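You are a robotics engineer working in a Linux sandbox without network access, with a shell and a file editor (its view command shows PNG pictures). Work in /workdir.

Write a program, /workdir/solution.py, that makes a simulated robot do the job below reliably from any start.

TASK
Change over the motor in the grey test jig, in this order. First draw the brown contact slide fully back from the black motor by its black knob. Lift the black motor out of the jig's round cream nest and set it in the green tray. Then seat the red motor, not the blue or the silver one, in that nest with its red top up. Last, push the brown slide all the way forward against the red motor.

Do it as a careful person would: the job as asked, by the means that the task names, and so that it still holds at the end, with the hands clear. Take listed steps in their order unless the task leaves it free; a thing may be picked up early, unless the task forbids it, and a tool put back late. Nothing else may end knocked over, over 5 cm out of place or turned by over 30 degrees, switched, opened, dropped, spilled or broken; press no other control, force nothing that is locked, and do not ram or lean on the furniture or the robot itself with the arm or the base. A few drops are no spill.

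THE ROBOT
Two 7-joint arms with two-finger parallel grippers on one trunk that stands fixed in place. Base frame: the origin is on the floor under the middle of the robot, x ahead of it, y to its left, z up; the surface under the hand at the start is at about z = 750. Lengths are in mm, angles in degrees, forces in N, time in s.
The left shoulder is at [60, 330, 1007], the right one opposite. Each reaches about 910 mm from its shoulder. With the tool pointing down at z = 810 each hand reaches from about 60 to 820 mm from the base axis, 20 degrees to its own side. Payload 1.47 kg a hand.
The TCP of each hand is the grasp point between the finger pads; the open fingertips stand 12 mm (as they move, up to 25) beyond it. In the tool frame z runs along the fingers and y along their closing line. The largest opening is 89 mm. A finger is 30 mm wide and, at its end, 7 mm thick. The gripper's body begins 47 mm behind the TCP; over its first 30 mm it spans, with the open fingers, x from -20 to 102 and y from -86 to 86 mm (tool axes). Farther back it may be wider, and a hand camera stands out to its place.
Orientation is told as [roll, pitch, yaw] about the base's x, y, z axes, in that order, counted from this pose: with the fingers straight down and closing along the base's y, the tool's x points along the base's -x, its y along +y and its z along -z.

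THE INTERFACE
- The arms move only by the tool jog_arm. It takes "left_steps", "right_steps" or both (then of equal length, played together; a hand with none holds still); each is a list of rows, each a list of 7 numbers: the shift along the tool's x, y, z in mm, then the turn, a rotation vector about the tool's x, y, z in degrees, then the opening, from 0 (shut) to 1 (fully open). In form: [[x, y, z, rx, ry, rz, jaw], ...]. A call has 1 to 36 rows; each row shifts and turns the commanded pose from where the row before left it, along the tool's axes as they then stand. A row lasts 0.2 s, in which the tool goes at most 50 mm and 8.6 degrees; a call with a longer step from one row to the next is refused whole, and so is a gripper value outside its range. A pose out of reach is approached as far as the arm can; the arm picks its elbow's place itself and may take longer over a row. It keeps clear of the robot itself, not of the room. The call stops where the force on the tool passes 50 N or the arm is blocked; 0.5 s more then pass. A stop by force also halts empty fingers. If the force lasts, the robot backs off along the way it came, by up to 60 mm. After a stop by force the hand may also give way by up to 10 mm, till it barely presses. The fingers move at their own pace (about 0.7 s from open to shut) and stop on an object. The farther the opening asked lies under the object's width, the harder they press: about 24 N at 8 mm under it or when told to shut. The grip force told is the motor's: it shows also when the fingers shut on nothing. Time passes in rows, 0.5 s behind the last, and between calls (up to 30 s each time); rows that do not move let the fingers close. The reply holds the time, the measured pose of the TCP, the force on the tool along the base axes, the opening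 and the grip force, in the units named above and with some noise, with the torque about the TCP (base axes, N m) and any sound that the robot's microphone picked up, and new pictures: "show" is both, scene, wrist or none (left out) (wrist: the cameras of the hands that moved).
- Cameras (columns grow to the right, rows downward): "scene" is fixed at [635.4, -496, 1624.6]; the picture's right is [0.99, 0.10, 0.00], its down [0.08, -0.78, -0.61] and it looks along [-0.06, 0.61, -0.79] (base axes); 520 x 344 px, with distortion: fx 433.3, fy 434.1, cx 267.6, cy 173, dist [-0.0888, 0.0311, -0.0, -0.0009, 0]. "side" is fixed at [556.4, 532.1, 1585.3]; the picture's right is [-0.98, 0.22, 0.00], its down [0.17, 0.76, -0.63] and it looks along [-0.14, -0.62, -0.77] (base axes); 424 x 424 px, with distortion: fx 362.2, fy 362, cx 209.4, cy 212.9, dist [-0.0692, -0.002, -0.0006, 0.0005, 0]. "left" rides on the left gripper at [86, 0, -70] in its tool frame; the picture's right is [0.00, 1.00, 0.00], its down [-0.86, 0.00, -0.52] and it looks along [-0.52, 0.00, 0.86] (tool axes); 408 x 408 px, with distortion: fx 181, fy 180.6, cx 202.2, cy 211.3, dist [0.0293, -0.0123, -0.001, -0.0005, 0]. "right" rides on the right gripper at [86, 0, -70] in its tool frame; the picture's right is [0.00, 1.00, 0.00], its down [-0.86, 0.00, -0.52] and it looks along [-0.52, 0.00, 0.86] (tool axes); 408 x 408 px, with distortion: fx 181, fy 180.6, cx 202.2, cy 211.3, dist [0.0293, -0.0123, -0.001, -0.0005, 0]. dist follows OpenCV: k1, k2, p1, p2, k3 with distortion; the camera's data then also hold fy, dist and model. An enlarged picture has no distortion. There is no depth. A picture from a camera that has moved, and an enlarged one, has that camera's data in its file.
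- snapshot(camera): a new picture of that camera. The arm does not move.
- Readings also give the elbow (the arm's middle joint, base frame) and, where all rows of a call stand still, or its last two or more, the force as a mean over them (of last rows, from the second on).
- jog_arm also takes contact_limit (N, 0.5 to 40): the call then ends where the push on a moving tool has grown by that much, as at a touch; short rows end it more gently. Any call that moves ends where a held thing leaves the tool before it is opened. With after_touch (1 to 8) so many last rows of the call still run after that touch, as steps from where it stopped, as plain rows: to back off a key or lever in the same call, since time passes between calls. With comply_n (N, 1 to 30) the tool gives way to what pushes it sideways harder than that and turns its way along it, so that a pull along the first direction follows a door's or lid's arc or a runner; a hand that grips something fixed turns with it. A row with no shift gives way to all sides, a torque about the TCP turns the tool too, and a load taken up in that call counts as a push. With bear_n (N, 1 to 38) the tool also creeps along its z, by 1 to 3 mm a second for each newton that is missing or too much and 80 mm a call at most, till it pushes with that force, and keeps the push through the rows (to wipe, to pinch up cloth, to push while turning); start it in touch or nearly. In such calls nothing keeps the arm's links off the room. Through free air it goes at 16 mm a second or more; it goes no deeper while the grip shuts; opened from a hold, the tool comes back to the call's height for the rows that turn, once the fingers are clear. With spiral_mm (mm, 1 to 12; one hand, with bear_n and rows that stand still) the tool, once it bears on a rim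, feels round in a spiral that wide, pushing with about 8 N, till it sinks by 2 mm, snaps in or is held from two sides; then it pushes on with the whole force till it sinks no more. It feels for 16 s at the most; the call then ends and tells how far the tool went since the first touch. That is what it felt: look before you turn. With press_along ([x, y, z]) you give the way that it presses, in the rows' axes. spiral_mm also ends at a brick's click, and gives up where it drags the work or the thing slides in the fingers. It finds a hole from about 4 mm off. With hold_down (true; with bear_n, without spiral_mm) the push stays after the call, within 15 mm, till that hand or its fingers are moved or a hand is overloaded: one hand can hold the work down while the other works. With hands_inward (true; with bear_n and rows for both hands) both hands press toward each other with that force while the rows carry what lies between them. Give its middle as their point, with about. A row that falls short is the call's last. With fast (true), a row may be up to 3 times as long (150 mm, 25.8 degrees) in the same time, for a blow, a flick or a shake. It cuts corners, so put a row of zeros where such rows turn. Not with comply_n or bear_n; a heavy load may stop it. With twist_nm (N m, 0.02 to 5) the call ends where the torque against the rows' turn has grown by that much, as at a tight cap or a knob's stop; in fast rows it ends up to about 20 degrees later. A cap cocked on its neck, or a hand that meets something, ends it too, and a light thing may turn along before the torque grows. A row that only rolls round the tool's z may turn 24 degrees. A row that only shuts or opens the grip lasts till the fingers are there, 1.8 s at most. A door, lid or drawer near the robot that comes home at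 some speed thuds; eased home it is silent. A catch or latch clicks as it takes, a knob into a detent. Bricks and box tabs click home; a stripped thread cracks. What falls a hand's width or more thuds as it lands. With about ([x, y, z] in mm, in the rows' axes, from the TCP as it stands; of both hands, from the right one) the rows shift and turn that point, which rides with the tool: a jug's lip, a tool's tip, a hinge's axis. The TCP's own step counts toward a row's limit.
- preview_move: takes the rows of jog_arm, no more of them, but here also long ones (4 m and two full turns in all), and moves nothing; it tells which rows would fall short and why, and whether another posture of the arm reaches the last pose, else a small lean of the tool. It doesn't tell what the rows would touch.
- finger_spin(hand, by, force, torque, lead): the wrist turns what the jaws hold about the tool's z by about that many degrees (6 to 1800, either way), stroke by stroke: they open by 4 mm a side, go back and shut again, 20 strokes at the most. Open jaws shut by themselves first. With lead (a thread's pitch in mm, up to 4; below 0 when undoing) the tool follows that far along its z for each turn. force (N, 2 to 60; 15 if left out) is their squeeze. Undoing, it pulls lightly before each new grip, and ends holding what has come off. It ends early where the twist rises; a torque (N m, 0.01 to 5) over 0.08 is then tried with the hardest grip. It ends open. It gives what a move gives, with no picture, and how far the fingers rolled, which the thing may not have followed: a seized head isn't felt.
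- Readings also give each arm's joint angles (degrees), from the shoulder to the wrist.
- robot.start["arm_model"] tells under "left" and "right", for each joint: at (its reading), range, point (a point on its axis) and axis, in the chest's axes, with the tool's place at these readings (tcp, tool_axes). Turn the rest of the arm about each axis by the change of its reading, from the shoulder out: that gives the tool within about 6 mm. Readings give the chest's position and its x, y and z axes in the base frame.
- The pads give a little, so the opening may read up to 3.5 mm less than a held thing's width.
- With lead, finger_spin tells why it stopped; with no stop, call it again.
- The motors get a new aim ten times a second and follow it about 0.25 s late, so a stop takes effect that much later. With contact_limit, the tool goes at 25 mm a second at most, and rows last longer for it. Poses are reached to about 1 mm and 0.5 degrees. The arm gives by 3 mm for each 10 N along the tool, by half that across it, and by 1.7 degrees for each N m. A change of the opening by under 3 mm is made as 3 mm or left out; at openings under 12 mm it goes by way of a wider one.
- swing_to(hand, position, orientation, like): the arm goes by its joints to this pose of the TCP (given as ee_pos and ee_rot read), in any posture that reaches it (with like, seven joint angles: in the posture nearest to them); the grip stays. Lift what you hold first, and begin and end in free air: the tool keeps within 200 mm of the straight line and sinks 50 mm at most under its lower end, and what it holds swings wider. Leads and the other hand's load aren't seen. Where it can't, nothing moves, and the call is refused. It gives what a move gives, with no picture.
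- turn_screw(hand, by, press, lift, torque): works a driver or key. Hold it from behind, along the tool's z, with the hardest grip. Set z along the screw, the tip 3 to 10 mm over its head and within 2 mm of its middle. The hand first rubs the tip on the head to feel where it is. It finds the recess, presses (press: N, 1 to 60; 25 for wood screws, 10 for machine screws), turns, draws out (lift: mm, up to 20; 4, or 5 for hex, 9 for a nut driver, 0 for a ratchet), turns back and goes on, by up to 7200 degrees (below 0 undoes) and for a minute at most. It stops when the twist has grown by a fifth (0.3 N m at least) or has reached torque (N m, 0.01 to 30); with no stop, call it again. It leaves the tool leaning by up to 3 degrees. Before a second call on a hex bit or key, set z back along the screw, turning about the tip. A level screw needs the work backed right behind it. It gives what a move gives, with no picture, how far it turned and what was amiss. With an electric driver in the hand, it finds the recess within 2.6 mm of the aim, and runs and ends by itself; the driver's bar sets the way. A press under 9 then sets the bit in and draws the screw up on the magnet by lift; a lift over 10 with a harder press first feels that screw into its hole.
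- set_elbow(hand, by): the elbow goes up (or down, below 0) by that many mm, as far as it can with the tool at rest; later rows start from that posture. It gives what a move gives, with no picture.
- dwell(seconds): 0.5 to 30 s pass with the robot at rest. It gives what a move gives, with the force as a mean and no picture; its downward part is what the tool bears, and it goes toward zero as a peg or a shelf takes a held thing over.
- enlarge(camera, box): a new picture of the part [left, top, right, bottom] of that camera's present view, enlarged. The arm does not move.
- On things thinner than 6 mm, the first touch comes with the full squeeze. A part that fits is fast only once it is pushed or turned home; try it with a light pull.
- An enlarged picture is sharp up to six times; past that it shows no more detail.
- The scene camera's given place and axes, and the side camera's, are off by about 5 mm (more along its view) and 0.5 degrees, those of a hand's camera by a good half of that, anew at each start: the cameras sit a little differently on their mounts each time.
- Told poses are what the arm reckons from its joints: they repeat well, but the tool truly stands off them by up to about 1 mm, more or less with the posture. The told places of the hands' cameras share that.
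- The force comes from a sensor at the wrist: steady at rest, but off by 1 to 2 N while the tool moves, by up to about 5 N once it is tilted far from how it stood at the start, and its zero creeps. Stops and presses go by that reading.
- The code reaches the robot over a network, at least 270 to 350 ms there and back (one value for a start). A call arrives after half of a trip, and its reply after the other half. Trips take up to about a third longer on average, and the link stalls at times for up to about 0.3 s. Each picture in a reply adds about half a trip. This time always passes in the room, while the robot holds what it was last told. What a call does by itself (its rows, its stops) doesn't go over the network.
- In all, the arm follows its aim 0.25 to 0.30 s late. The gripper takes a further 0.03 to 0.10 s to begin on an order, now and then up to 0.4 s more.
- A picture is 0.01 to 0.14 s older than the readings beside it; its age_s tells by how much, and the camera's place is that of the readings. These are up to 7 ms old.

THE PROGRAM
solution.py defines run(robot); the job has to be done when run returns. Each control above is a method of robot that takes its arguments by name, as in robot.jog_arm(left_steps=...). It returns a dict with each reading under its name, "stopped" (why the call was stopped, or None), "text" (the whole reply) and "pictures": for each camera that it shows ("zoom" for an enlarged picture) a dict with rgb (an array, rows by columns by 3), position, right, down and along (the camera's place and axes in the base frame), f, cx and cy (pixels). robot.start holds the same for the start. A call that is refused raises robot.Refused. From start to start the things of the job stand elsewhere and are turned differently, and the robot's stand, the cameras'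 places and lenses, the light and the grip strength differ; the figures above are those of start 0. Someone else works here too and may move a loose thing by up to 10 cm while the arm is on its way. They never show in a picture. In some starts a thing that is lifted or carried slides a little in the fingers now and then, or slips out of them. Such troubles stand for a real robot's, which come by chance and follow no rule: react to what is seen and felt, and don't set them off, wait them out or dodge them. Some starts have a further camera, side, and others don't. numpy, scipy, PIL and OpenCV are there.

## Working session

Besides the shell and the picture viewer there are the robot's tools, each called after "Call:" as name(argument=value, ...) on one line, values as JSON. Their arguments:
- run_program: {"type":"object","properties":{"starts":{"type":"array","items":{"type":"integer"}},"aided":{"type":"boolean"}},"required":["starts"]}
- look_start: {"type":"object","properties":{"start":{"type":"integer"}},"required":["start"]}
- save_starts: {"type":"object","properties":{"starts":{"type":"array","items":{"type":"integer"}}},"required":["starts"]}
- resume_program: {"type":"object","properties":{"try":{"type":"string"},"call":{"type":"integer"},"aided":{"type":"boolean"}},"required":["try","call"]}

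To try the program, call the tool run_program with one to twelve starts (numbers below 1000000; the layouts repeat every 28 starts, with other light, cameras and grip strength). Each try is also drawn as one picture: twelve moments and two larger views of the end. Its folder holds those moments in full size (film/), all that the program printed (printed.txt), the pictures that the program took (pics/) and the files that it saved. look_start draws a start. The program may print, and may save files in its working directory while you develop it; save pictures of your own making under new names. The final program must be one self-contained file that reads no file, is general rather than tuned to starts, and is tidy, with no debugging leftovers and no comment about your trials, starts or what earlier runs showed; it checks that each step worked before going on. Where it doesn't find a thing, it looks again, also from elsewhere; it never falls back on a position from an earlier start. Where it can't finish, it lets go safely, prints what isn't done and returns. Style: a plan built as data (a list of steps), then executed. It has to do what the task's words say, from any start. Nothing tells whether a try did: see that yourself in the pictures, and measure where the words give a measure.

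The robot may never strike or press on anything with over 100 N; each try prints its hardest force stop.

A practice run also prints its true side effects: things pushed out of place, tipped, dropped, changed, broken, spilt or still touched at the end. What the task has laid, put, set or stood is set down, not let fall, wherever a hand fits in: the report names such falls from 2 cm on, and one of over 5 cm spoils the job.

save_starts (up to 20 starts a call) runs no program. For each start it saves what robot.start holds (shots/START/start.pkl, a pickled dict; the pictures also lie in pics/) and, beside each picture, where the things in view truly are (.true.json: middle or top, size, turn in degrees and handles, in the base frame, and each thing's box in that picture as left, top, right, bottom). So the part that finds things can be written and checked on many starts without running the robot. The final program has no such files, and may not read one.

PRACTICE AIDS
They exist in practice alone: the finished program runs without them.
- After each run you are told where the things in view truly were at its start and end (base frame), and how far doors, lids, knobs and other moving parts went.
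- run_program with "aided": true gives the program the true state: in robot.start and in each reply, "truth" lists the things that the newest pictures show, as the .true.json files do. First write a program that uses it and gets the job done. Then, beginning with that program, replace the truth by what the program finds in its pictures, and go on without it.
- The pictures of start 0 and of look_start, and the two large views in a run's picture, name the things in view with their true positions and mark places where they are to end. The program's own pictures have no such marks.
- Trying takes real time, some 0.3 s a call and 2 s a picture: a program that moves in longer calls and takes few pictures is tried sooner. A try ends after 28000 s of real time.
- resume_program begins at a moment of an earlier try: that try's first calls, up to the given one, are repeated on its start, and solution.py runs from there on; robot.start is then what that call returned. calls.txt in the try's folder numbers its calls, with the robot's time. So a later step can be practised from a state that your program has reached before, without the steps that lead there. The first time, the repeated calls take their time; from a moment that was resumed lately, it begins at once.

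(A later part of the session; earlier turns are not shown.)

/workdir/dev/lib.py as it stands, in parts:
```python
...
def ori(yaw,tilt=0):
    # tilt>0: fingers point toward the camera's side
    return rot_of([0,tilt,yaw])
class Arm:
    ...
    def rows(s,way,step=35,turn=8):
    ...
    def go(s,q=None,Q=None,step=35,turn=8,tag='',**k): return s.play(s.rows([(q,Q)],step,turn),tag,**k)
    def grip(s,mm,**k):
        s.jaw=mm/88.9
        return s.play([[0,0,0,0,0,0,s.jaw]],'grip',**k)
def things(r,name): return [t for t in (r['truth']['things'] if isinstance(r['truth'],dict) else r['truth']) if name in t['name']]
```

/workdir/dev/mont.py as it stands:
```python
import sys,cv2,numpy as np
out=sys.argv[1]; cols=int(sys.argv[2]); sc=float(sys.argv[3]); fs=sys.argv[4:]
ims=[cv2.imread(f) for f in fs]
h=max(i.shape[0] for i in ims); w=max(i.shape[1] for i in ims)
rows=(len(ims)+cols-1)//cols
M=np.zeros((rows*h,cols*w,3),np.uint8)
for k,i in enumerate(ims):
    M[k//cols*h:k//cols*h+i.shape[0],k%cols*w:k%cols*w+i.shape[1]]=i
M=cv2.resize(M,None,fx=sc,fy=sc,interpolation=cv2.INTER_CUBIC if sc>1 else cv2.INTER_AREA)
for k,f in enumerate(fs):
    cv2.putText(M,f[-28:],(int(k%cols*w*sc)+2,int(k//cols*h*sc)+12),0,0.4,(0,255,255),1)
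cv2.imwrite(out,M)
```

View /workdir/dev/m.png

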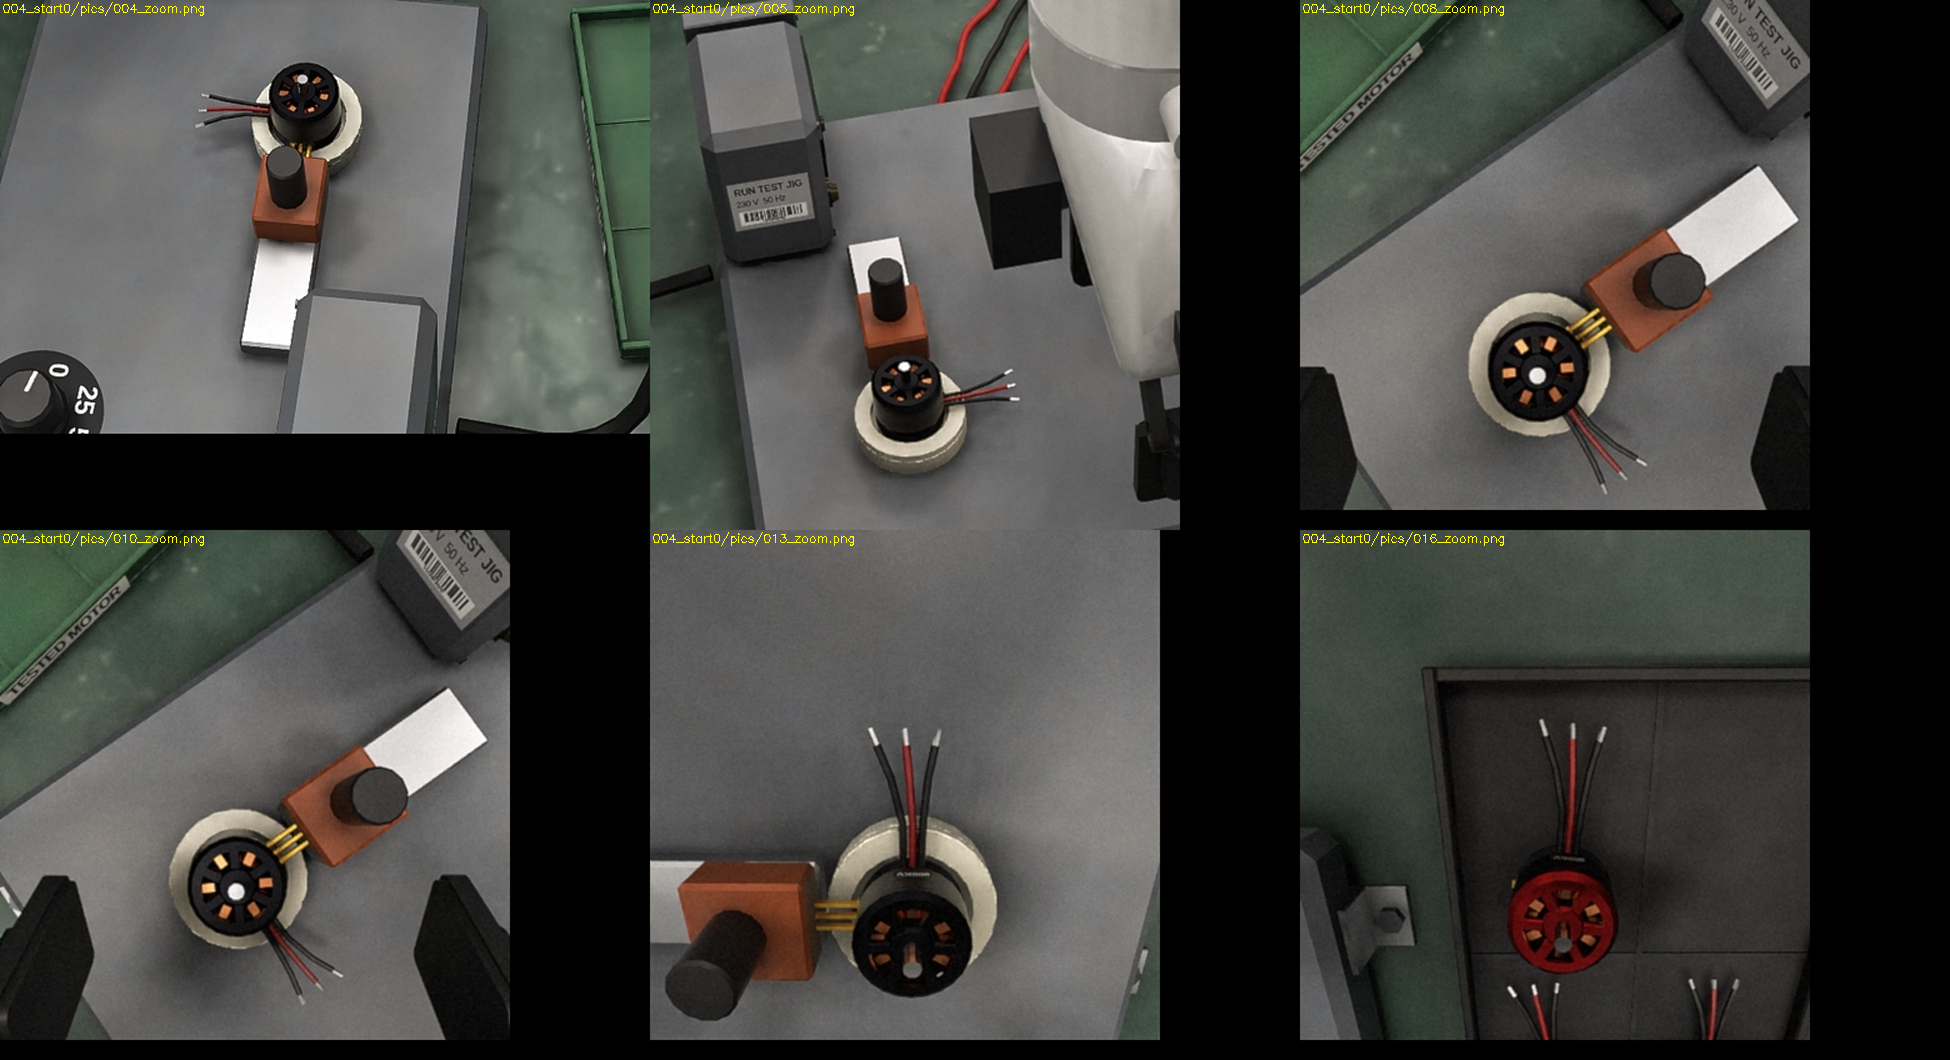

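View /workdir/runs/004_start0/film.png

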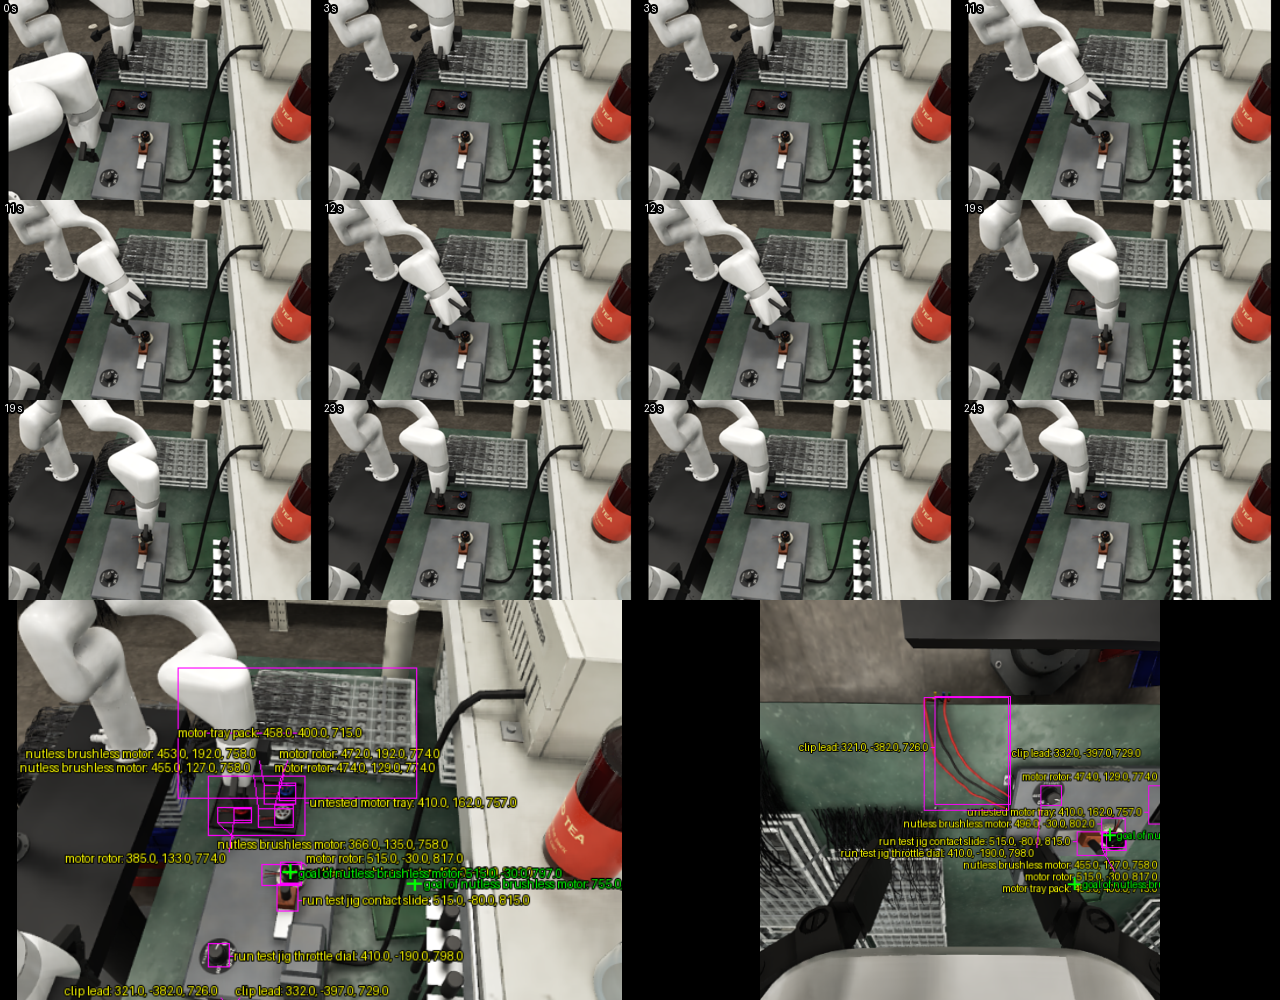

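```bash
cd /workdir; cat > dev/cam.py <<'E'
import numpy as np,cv2,json
def load(f):
    c=json.load(open(f[:-4]+'.json')); c={k:(np.array(v) if isinstance(v,list) else v) for k,v in c.items()}
    c['rgb']=cv2.imread(f)[...,::-1].copy(); return c
def K(c): return np.array([[c['f'],0,c['cx']],[0,c.get('fy',c['f']),c['cy']],[0,0,1.]])
def A(c): return np.array([c['right'],c['down'],c['along']])
def ray(c,uv):
    x=cv2.undistortPoints(np.array(uv,float).reshape(-1,1,2),K(c),np.array(c.get('dist',[0]*5),float)).reshape(2)
    d=np.array([*x,1])@A(c); return d/np.linalg.norm(d)
def proj(c,P):
    X=(np.array(P,float).reshape(-1,3)-c['position'])@A(c).T
    return cv2.projectPoints(X,np.zeros(3),np.zeros(3),K(c),np.array(c.get('dist',[0]*5),float))[0].reshape(-1,2)
def onz(c,uv,z):
    d=ray(c,uv); return c['position']+d*(z-c['position'][2])/d[2]
def tri(obs):
    M=np.zeros((3,3));b=np.zeros(3)
    for c,uv in obs:
        d=ray(c,uv);Q=np.eye(3)-np.outer(d,d);M+=Q;b+=Q@c['position']
    P=np.linalg.solve(M,b); return P.round(1),[np.round(proj(c,P)[0]-uv,1).tolist() for c,uv in obs]
def circ(c,ctr,r,n=90):
    a=np.linspace(0,2*np.pi,n); return proj(c,np.array(ctr)+r*np.c_[np.cos(a),np.sin(a),0*a])
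E
cat > dev/t1.py <<'E'
import sys; sys.path.insert(0,'dev')
from cam import *
d='runs/004_start0/pics/'
c={k:load(d+'%03d_zoom.png'%k) for k in (4,5,8,10,13,16)}
o={4:(0,0),5:(650,0),8:(1300,0),10:(0,530),13:(650,530),16:(1300,530)}
def T(n,**k): print(n,*tri([(c[int(a[1:])],(np.array(v)-o[int(a[1:])]+.5)/1.25-.5) for a,v in k.items()]))
T('shaft',p8=(1537,375),p10=(236,891),p13=(912,969))
T('knob',p8=(1677,281),p10=(380,795),p13=(702,990))
T('tipred',p8=(1625,478),p10=(321,988),p13=(905,729))
T('railcorner',p8=(1759,166),p10=(448,688),p5=(848,245))
T('slidecorner',p8=(1636,351),p10=(333,866),p13=(808,878))
ims=[]
for k in (8,10,13,16):
    S=2.4
    im=cv2.resize(c[k]['rgb'][...,::-1],None,fx=S,fy=S,interpolation=cv2.INTER_CUBIC)
    im=(255*(im/255.)**0.6).astype(np.uint8)
    ims.append(im)
cv2.imwrite('dev/m.png',np.vstack([np.hstack(ims[:2]),np.hstack(ims[2:])]))
print(open(d+'013_zoom.json').read()); print(open(d+'012_left.json').read())
E
python dev/t1.py; python dev/mont.py dev/m2.png 2 1.9 runs/004_start0/pics/{009_scene,009_left,003_side,002_scene}.png
```

```text
shaft [515.  -32.1 836.4] [[-3.8, 2.7], [-4.8, 1.9], [-11.6, -1.9]]
knob [515.1 -84.  847.9] [[-4.4, 2.0], [-6.4, 1.7], [-14.6, -1.3]]
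tipred [461.2 -34.3 800.4] [[-3.4, 1.7], [-3.6, 1.7], [-11.0, -2.2]]
railcorner [ 527.6 -156.6  786.4] [[1.1, 1.0], [0.1, 1.4], [-2.2, 0.0]]
slidecorner [499.4 -64.1 810.5] [[-5.0, 2.7], [-5.7, 1.9], [-15.0, -2.3]]
{"position": [448.6, -28.7, 955.0], "right": [-0.0058, 1.0, -0.0024], "down": [0.8547, 0.0062, 0.5189], "along": [0.5189, 0.001, -0.8548], "f": 413.0, "cx": 208.7, "cy": 363.7, "age_s": 0.045}
{"position": [448.7, -28.5, 955.1], "right": [-0.0026, 1.0, -0.0023], "down": [0.855, 0.0035, 0.5188], "along": [0.5188, -0.0006, -0.855], "f": 181.0, "cx": 202.2, "cy": 211.3, "fy": 180.6, "dist": [0.0293, -0.0123, -0.001, -0.0005, 0], "model": "radial", "age_s": 0.02}
```

View /workdir/dev/m2.png

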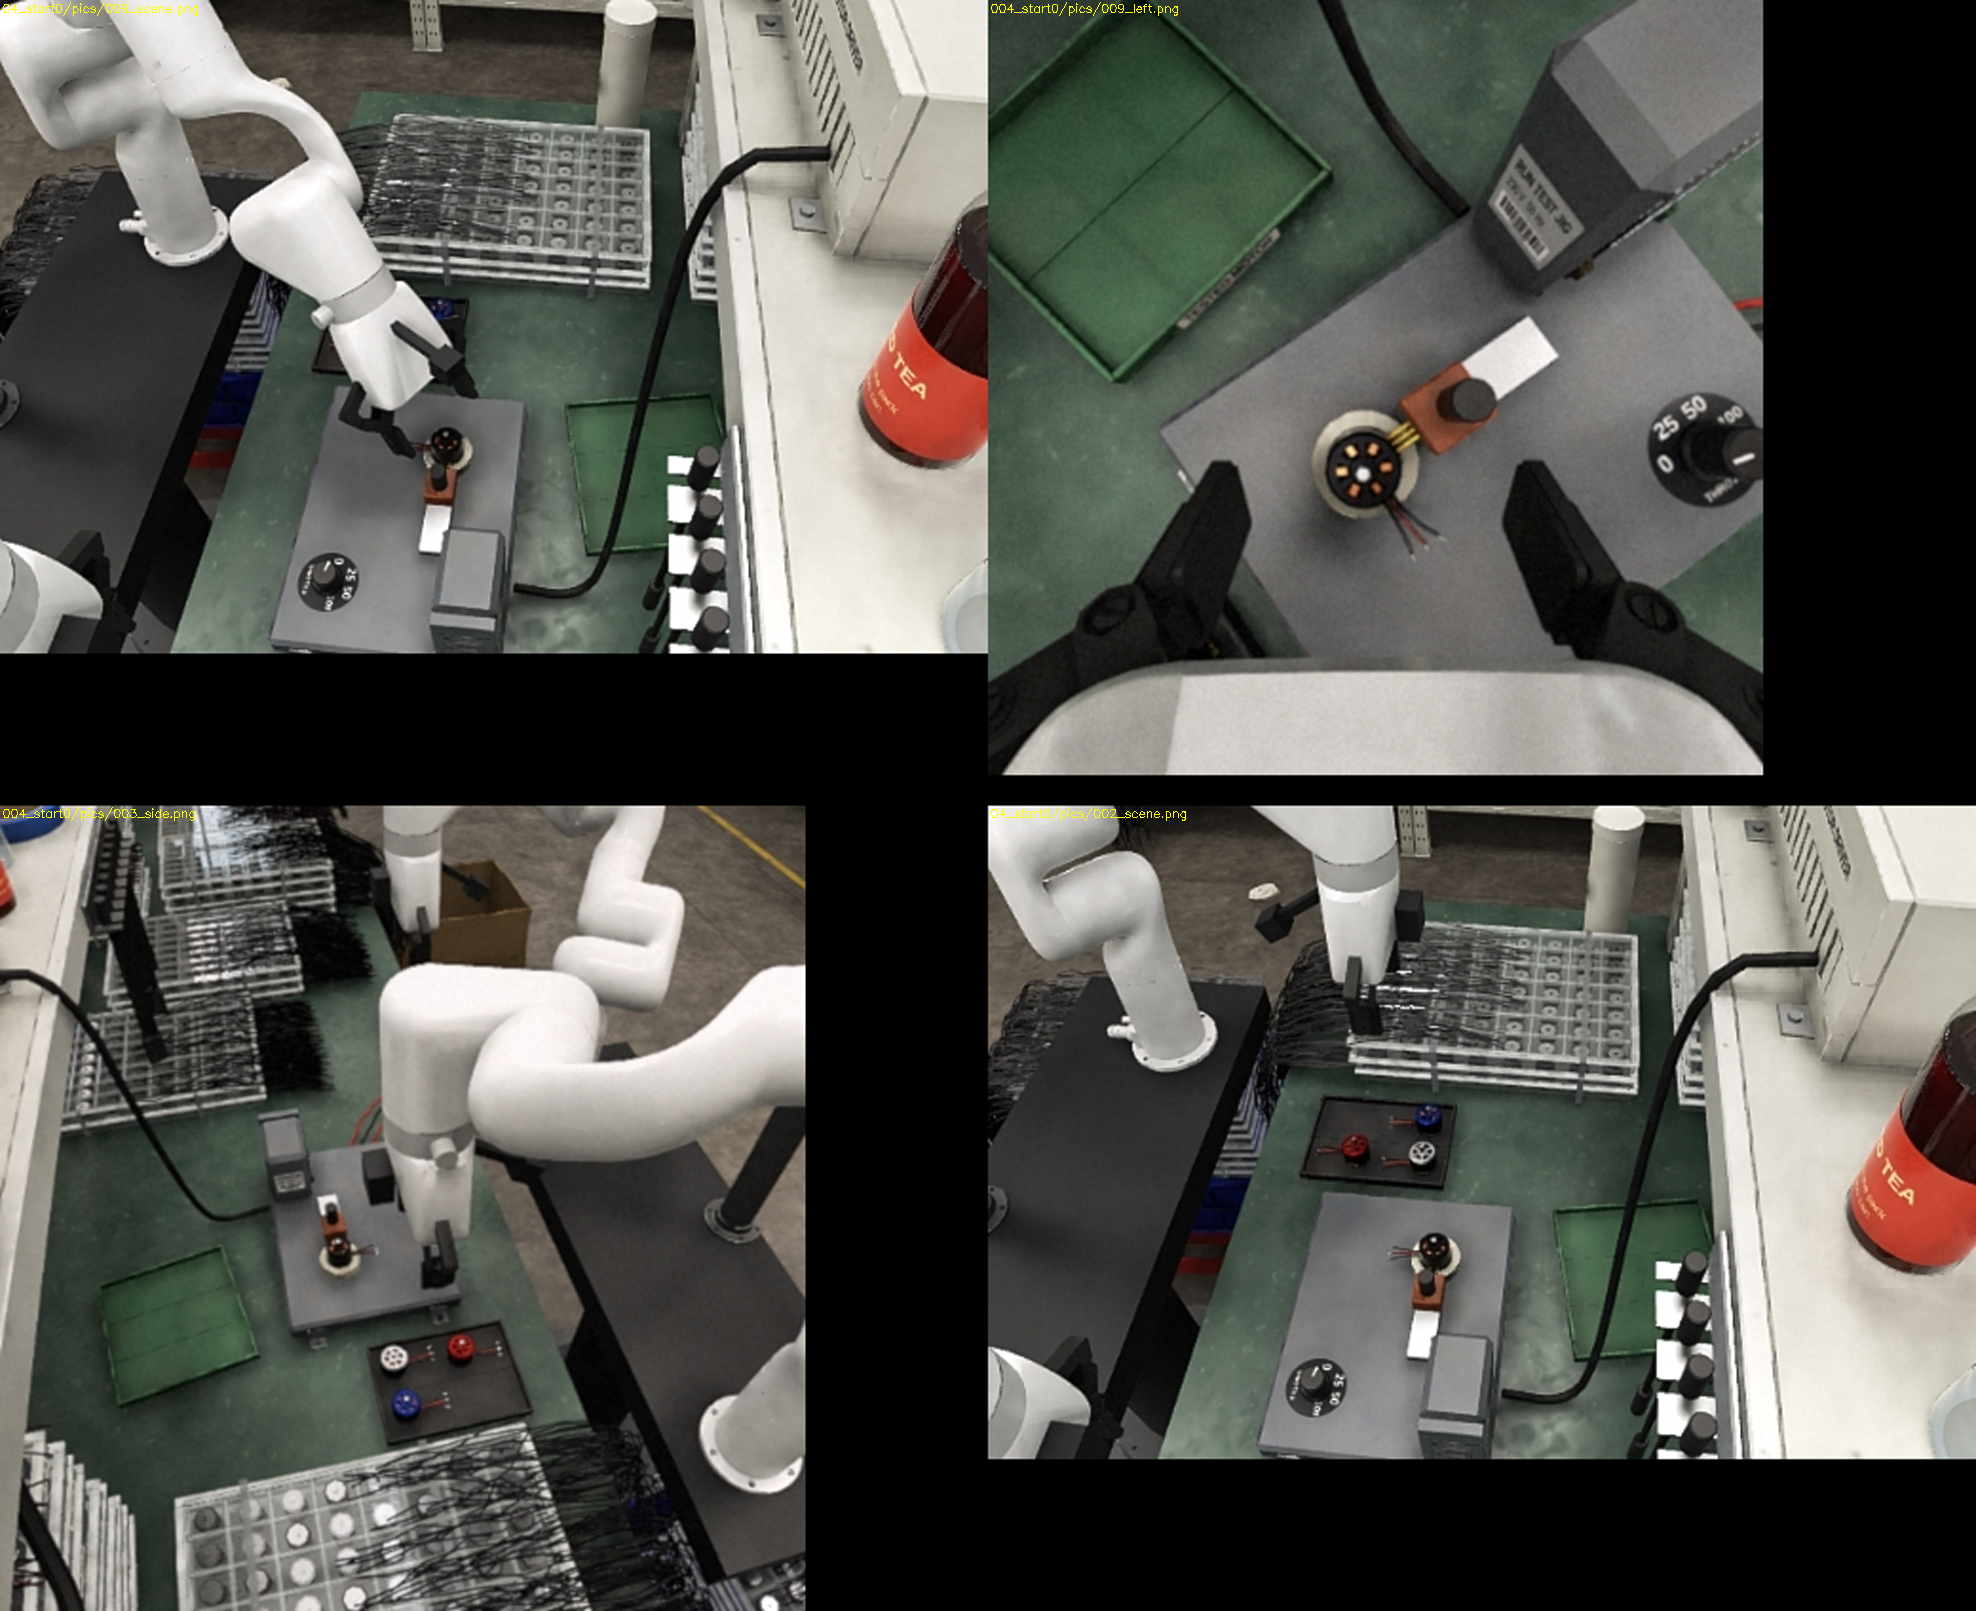

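```bash
cd /workdir; cat > dev/t2.py <<'E'
import sys; sys.path.insert(0,'dev')
from cam import *
d='runs/004_start0/pics/'
c={k:load(d+'%03d_zoom.png'%k) for k in (4,5,8,10,13,16)}
o={4:(0,0),5:(650,0),8:(1300,0),10:(0,530),13:(650,530),16:(1300,530)}
def T(n,**k): print(n,*tri([(c[int(a[1:])],(np.array(v)-o[int(a[1:])]+.5)/1.25-.5) for a,v in k.items()]))
T('disp xmin',p4=(312,300),p5=(795,122)); T('disp xmax',p4=(418,308),p5=(713,133)); T('shaft',p4=(302,79),p5=(904,367)); T('knob',p4=(285,162),p5=(885,272))
sc=load(d+'002_scene.png'); sd=load(d+'003_side.png'); lf=load(d+'009_left.png')
f=lambda u,v,o:(np.array([u,v])-o)/1.9
print('cable low',tri([(sc,f(1505,1393,(988,806))),(sd,f(268,1210,(0,806)))]))
print('cable top',tri([(sc,f(1748,960,(988,806))),(sd,f(25,974,(0,806)))]))
print('tray c',tri([(sc,f(1555,1211,(988,806))),(sd,f(258,1355,(0,806)))]))
print('tray c',tri([(sc,f(1575,1360,(988,806))),(sd,f(223,1247,(0,806)))]))
print('tray c',tri([(sc,f(1703,1201,(988,806))),(sd,f(100,1285,(0,806)))]))
print('jig c',tri([(sc,f(1514,1207,(988,806))),(sd,f(291,1325,(0,806)))]))
print('jig c',onz(sc,f(1322,1192,(988,806)),785))
print('disp foot',onz(lf,f(1538,295,(988,0)),785),onz(lf,f(1480,240,(988,0)),785))
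# cable in side view, on planes y
for uv in [(215,1215),(180,1175),(140,1110),(100,1040),(60,990)]:
    r=ray(sd,f(*uv,(0,806)))
    best=None
    cab=np.array([f(u,v,(988,806)) for u,v in [(1505,1393),(1560,1397),(1590,1385),(1608,1340),(1625,1260),(1645,1180),(1668,1090),(1690,1030),(1715,985),(1748,960)]])
    cab=np.vstack([np.linspace(a,b,30) for a,b in zip(cab,cab[1:])])
    P=sd['position']+np.arange(500,1200)[:,None]*r
    D=np.linalg.norm(proj(sc,P)[:,None]-cab,axis=2).min(1); print('cable',P[D.argmin()].round())
# shelf edges from side picture of start 1 and scene of 0: lines along y
s1=load('shots/1/pics/000_side.png'); s6=load('shots/6/pics/000_side.png')
ims=[]
for cc,dx in ((s1,50),(s6,50),(sc,0)):
    im=cv2.resize(cc['rgb'][...,::-1],None,fx=1.5,fy=1.5)
    for x,z,col in ((735,1200,(0,0,255)),(735,1150,(0,255,255))):
        for p in proj(cc,[[x+dx,y,z] for y in range(-200,500,25)]): cv2.circle(im,tuple((p*1.5).astype(int)),1,col,-1)
    ims.append(im[:500,:640])
cv2.imwrite('dev/m.png',np.hstack(ims))
E
python dev/t2.py
```

```text
disp xmin [ 544.6 -168.8  874.5] [[-1.4, -0.2], [-1.3, 0.3]]
disp xmax [ 588.6 -168.6  876. ] [[-5.0, -0.3], [-4.3, 1.0]]
shaft [515.5 -34.5 829.4] [[-4.6, -0.5], [-4.6, 1.4]]
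knob [515.7 -86.8 841.1] [[-5.1, -0.6], [-4.7, 1.4]]
cable low (array([ 608.4, -174.1,  756.3]), [[-1.9, -0.1], [-1.4, 0.3]])
cable top (array([ 758.9,  -54.5, 1266. ]), [[-1.4, 0.4], [-1.2, -0.2]])
tray c (array([648.9,  69.1, 748.6]), [[-1.6, -0.0], [-1.6, 0.3]])
tray c (array([ 683.2, -125.1,  746.7]), [[-1.7, -0.0], [-1.3, 0.2]])
tray c (array([809.9,   9.4, 886. ]), [[0.7, -0.2], [0.7, -0.1]])
jig c (array([598. ,  50.8, 778.5]), [[-1.7, -0.1], [-1.6, 0.4]])
jig c [365.31852495  44.71311037 785.        ]
disp foot [ 534.33517145 -169.7394404   785.        ] [ 579.7708642  -161.84199712  785.        ]
cable [ 684. -171.  770.]
cable [ 710. -156.  883.]
cable [ 718. -107. 1050.]
cable [ 724.  -80. 1169.]
cable [ 738.  -66. 1238.]
```

View /workdir/dev/m.png

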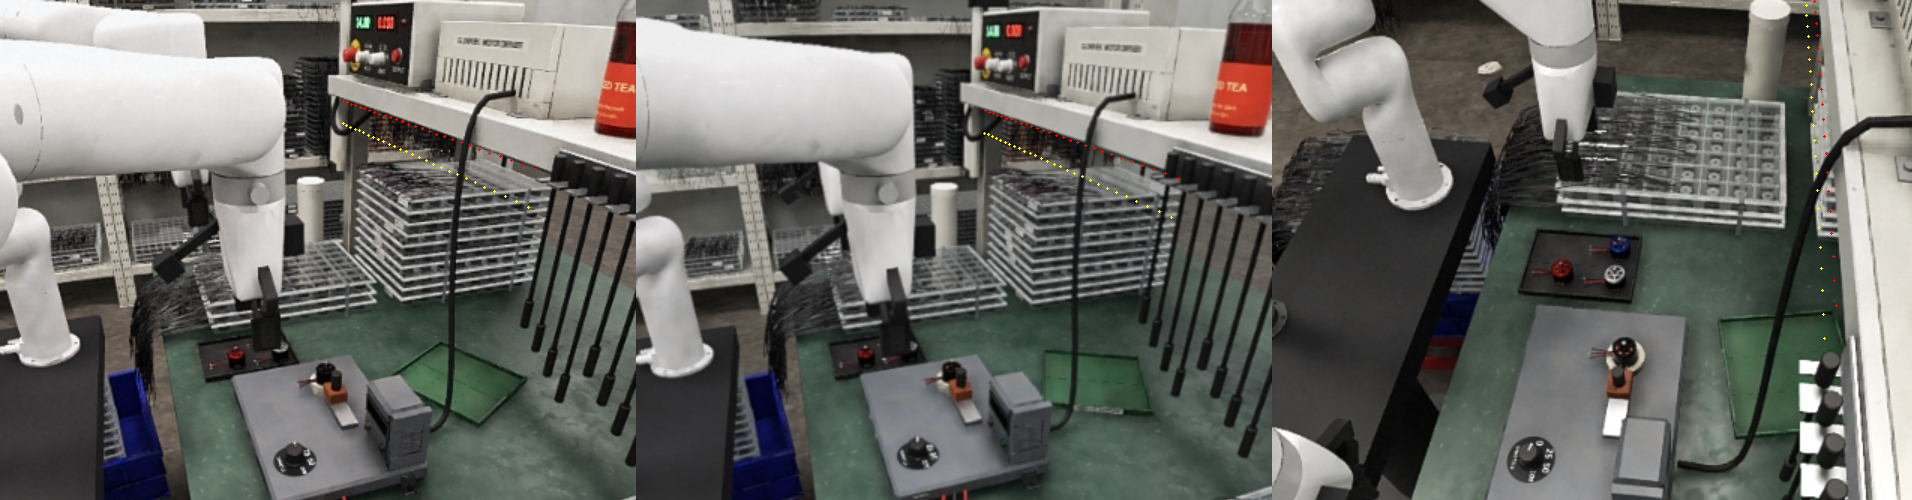

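```bash
cd /workdir; cat > dev/e2.py <<'E'
def run(robot):
    st={'last':robot.start}; L=Arm(robot,'left',st); Rr=Arm(robot,'right',st)
    n=np.array(things(robot.start,'nest')[0]['top'])
    tr=np.array([t for t in things(robot.start,'tested motor tray') if 'top' in t][0]['top'])
    k=n+[0,-52,57]
    L.go([400,230,1050],ori(60))
    Rr.jaw=40/88.9
    Rr.go(k+[0,0,50],ori(-15)); Rr.go(k,ori(-15),step=10,show='both')
    Rr.grip(5)
    for i in range(1,14):
        r=Rr.go(k+[0,-3.2*i,0],ori(-15),step=3,contact_limit=30)
        if abs(r['right_force'][1])>35: break
    robot.snapshot(camera='right'); robot.snapshot(camera='side')
    Rr.grip(36); Rr.go(Rr.pos+[0,0,80],step=15); Rr.go([330,-380,1050],ori(0))
    az=-45; O=ori(180+az,40); u=np.array([np.cos(np.radians(az)),np.sin(np.radians(az)),0])
    g=n+[0,0,38]-7*u
    L.jaw=55/88.9
    L.go(g+[0,0,60],O,show='both'); L.go(g,O,step=10,contact_limit=10,show='both'); L.grip(20,show='wrist')
    robot.enlarge(camera='left',box=[100,150,310,360])
    L.go(g+[0,0,20],O,step=4,contact_limit=25,show='both')
    for az2 in (-25,):
      for d in range(820,900,10):
        u2=np.array([np.cos(np.radians(az2)),np.sin(np.radians(az2)),0])
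        print(d,robot.preview_move(left_steps=L.rows([(np.array([60,330,792])+d*u2,ori(180+az2,40))]))['text'][:300])
    v=tr-[60,330,754]; az2=np.degrees(np.arctan2(v[1],v[0])); u2=v/np.linalg.norm(v); O2=ori(180+az2,40)
    p=np.array([60,330,792])+min(850,np.linalg.norm(v)-7)*u2
    L.go(p+[0,0,60],O2,step=20,show='both')
    L.go(p+[0,0,10],O2,step=10)
    L.go(p+[0,0,-5],O2,step=2,contact_limit=4,show='both')
    L.grip(55,show='both')
    L.go(p+[0,0,60]-30*u2,O2,step=10,show='both')
    L.go(g+[0,0,60],O,show='both')
    robot.enlarge(camera='left',box=[130,170,270,310])
    L.go(n+[-30,30,130],ori(70,0)); L.go(n+[20,0,70],ori(0,0),show='both')
    robot.enlarge(camera='left',box=[130,100,270,240])
    red=n+[-130,163,-7.5]
    L.go(red+[0,0,80],ori(0)); L.go(red+[0,0,30],ori(0),step=15,show='wrist'); L.go(red,ori(0),step=8,contact_limit=10); L.grip(20,show='wrist')
    L.go(red+[0,0,65],ori(0),step=15); L.go(n+[0,0,55],ori(0),step=20,show='both')
    robot.enlarge(camera='left',box=[110,150,290,330])
    L.go(n+[0,0,30],ori(0),step=2,contact_limit=6,show='both')
    L.grip(55); L.go(n+[0,0,90],ori(0),step=15,show='wrist'); L.go([400,230,1050],ori(0))
    k2=k+[0,-36,0]
    Rr.go(k2+[-20,0,100],ori(-15));Rr.go(k2+[0,0,40],ori(-15)); Rr.go(k2,ori(-15),step=10,show='both')
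    Rr.grip(5)
    for i in range(1,14):
        r=Rr.go(k2+[0,3.2*i,0],ori(-15),step=3,contact_limit=30)
        if abs(r['right_force'][1])>35: break
    Rr.grip(36); Rr.go(Rr.pos+[0,0,80],step=15,show='both'); Rr.go([330,-380,1050],ori(0))
E
cat dev/lib.py dev/e2.py > solution.py
```

```text
(no output)
```

Call:
run_program(starts=[9], aided=true)

```text
start 9: the program ran to its end; ended at 134 s after 76 calls; force stops 0; side effects: test motor tipped; picture: runs/005_start9/film.png
truly, at the start (base frame, mm): run test jig contact slide middle [565.0, -80.0, 815.0], slid to 36.0 (shut 0.0, open 36.0); nutless brushless motor middle [546.0, -30.0, 802.0], turned -90.0 degrees; tested motor tray top [881.0, -36.0, 754.0], turned 102.0 degrees; nutless brushless motor middle [416.0, 135.0, 758.0], turned -96.0 degrees; run test jig nest top [565.0, -30.0, 797.0], turned -90.0 degrees; run test jig throttle dial middle [460.0, -190.0, 798.0], turned to 0.0 degrees (shut 0.0, open 150.0); motor rotor middle [435.0, 133.0, 774.0], turned to 0.0 degrees (shut 0.0, open 360.0); untested motor tray middle [460.0, 162.0, 757.0], turned -90.0 degrees; motor rotor middle [524.0, 129.0, 774.0], turned to 0.0 degrees (shut 0.0, open 360.0); spare test lead middle [767.0, -260.0, 1117.0], turned -90.0 degrees; motor rotor middle [522.0, 192.0, 774.0], turned to 0.0 degrees (shut 0.0, open 360.0); spare test lead middle [767.0, -290.0, 1107.0], turned -90.0 degrees; spare test lead middle [767.0, -320.0, 1097.0], turned -90.0 degrees; nutless brushless motor middle [505.0, 127.0, 758.0], turned -85.0 degrees; spare test lead middle [767.0, -350.0, 1087.0], turned -90.0 degrees; motor rotor middle [565.0, -30.0, 817.0], turned to 0.0 degrees (shut 0.0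, open 360.0)
truly, at the end (base frame, mm): run test jig contact slide middle [565.0, -80.0, 815.0], slid to 36.0 (shut 0.0, open 36.0); nutless brushless motor middle [614.0, -18.0, 819.0], turned -72.0 degrees; tested motor tray top [881.0, -36.0, 754.0], turned 102.0 degrees; nutless brushless motor middle [547.0, -29.0, 802.0], turned -95.0 degrees; run test jig nest top [565.0, -30.0, 797.0], turned -90.0 degrees; motor rotor middle [522.0, 192.0, 774.0], turned to -0.0 degrees (shut 0.0, open 360.0); untested motor tray middle [460.0, 162.0, 757.0], turned -90.0 degrees; nutless brushless motor middle [503.0, 192.0, 758.0], turned -91.0 degrees; motor rotor middle [524.0, 129.0, 774.0], turned to -0.0 degrees (shut 0.0, open 360.0); clip lead middle [382.0, -397.0, 729.0]; clip lead middle [371.0, -382.0, 726.0]; clip lead middle [362.0, -370.0, 725.0]; nutless brushless motor middle [505.0, 127.0, 758.0], turned -85.0 degrees; run test jig throttle dial middle [460.0, -190.0, 798.0], turned to 0.0 degrees (shut 0.0, open 150.0); motor tray pack middle [508.0, 400.0, 715.0], turned -90.0 degrees; motor rotor middle [565.0, -31.0, 817.0], turned to -0.1 degrees (shut 0.0, open 360.0)
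truly, parts that move: run test jig contact slide slides from 0 (shut) to 36 (open) mm: 36 at the start, -0 to 36 on the way, 36 at the end; run test jig throttle dial turns from 0 (shut) to 150 (open) degrees: 0 at the start, 0 to 0 on the way, 0 at the end; motor rotor turns from 0 (shut) to 360 (open) degrees: 0 at the start, 0 to 0 on the way, 0 at the end; motor rotor turns from 0 (shut) to 360 (open) degrees: 0 at the start, 0 to 0 on the way, -0 at the end; motor rotor turns from 0 (shut) to 360 (open) degrees: 0 at the start, 0 to 0 on the way, -0 at the end; motor rotor turns from 0 (shut) to 360 (open) degrees: 0 at the start, -0.2 to 0 on the way, -0.2 at the end; motor rotor turns from 0 (shut) to 360 (open) degrees: -0.3 at the start, -0.3 to -0.3 on the way, -0.3 at the end; motor rotor turns from 0 (shut) to 360 (open) degrees: 3 at the start, 3 to 3 on the way, 3 at the end
3.5] [0.0, -0.3, -14.7] F [0.6, 2.4, 0.0] gap 17.8 28.4 J [69.9, 34.4, -54.8, 106.2, 33.3, 56.8, -164.5] stop None
 right t 110.3 [565.2, -116.7, 853.5] [0.0, 0.2, -15.0] F [-0.1, -1.4, 0.1] gap 17.8 28.2 J [70.4, 35.4, -55.7, 105.5, 34.5, 58.0, -164.8] stop None
 right t 111.6 [565.2, -111.1, 853.6] [0.0, 0.2, -15.0] F [0.7, -1.5, -0.1] gap 17.8 28.1 J [70.4, 35.7, -55.4, 104.9, 34.5, 58.2, -164.2] stop None
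 right t 112.8 [565.1, -108.4, 853.5] [0.0, -0.2, -15.0] F [0.5, -1.4, -0.2] gap 17.8 28.1 J [70.8, 35.6, -55.4, 105.1, 34.4, 57.7, -163.8] stop None
 right t 114.0 [564.8, -105.5, 853.6] [0.0, -0.4, -15.0] F [3.4, -1.6, -3.0] gap 17.8 27.9 J [71.0, 35.7, -55.2, 105.0, 34.3, 57.6, -163.4] stop None
 right t 115.5 [565.0, -101.4, 853.7] [0.0, -0.1, -15.1] F [3.9, -1.3, -3.5] gap 17.8 27.3 J [70.7, 36.0, -54.9, 104.2, 34.4, 58.1, -163.0] stop None
 right t 116.6 [565.1, -98.8, 853.6] [0.0, 0.1, -15.0] F [3.8, -1.5, -2.8] gap 17.8 28.2 J [70.6, 36.2, -54.6, 103.7, 34.4, 58.5, -162.8] stop None
 right t 117.9 [565.3, -96.6, 853.6] [0.0, 0.1, -15.0] F [4.6, -1.6, -5.1] gap 17.8 28.0 J [70.5, 36.3, -54.4, 103.4, 34.4, 58.6, -162.5] stop None
 right t 119.2 [565.0, -91.9, 853.7] [0.0, 0.1, -15.0] F [4.8, -1.4, -5.3] gap 17.8 28.4 J [70.6, 36.5, -54.1, 103.0, 34.3, 58.7, -162.0] stop None
 right t 120.3 [565.1, -89.4, 853.6] [0.0, 0.0, -15.0] F [4.6, -1.2, -5.2] gap 17.8 28.3 J [70.6, 36.6, -54.0, 102.7, 34.3, 58.8, -161.7] stop None
 right t 121.7 [565.4, -86.0, 853.5] [-0.1, 0.0, -15.0] F [5.5, -1.3, -7.4] gap 17.8 27.7 J [70.7, 36.8, -53.8, 102.4, 34.3, 58.8, -161.3] stop None
 right t 123.0 [565.1, -83.3, 853.7] [-0.1, 0.0, -15.0] F [5.1, -1.5, -7.0] gap 17.8 28.2 J [70.7, 36.9, -53.6, 102.1, 34.3, 58.9, -161.0] stop None
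 right t 124.3 [565.1, -81.7, 853.7] [0.0, -0.1, -15.1] F [5.1, -3.9, -7.9] gap 17.8 27.6 J [70.8, 36.9, -53.5, 102.1, 34.3, 58.7, -160.8] stop None
 right t 125.6 [565.1, -81.6, 853.7] [-0.2, 0.0, -15.3] F [2.3, -11.3, -6.1] gap 17.8 27.6 J [70.6, 37.0, -53.4, 101.8, 34.1, 59.0, -160.4] stop None
grip right t 127.8 [565.1, -81.6, 853.8] [-0.1, -0.1, -15.3] F [-0.1, 0.0, -0.3] gap 35.9 0.0 J [70.4, 36.9, -53.2, 101.8, 34.0, 58.9, -160.4] stop None
 right t 129.8 [563.3, -73.6, 938.7] [0.3, 0.1, -15.3] F [0.0, 0.0, -0.4] gap 35.9 0.1 J [72.8, 30.8, -57.2, 95.6, 27.8, 68.9, -155.8] stop None
 right t 133.5 [332.5, -381.1, 1050.0] [-0.1, 0.1, 0.3] F [-0.2, 0.4, -0.3] gap 35.9 0.0 J [57.2, -61.0, -39.3, 134.6, -34.1, 98.3, -150.3] stop None
```

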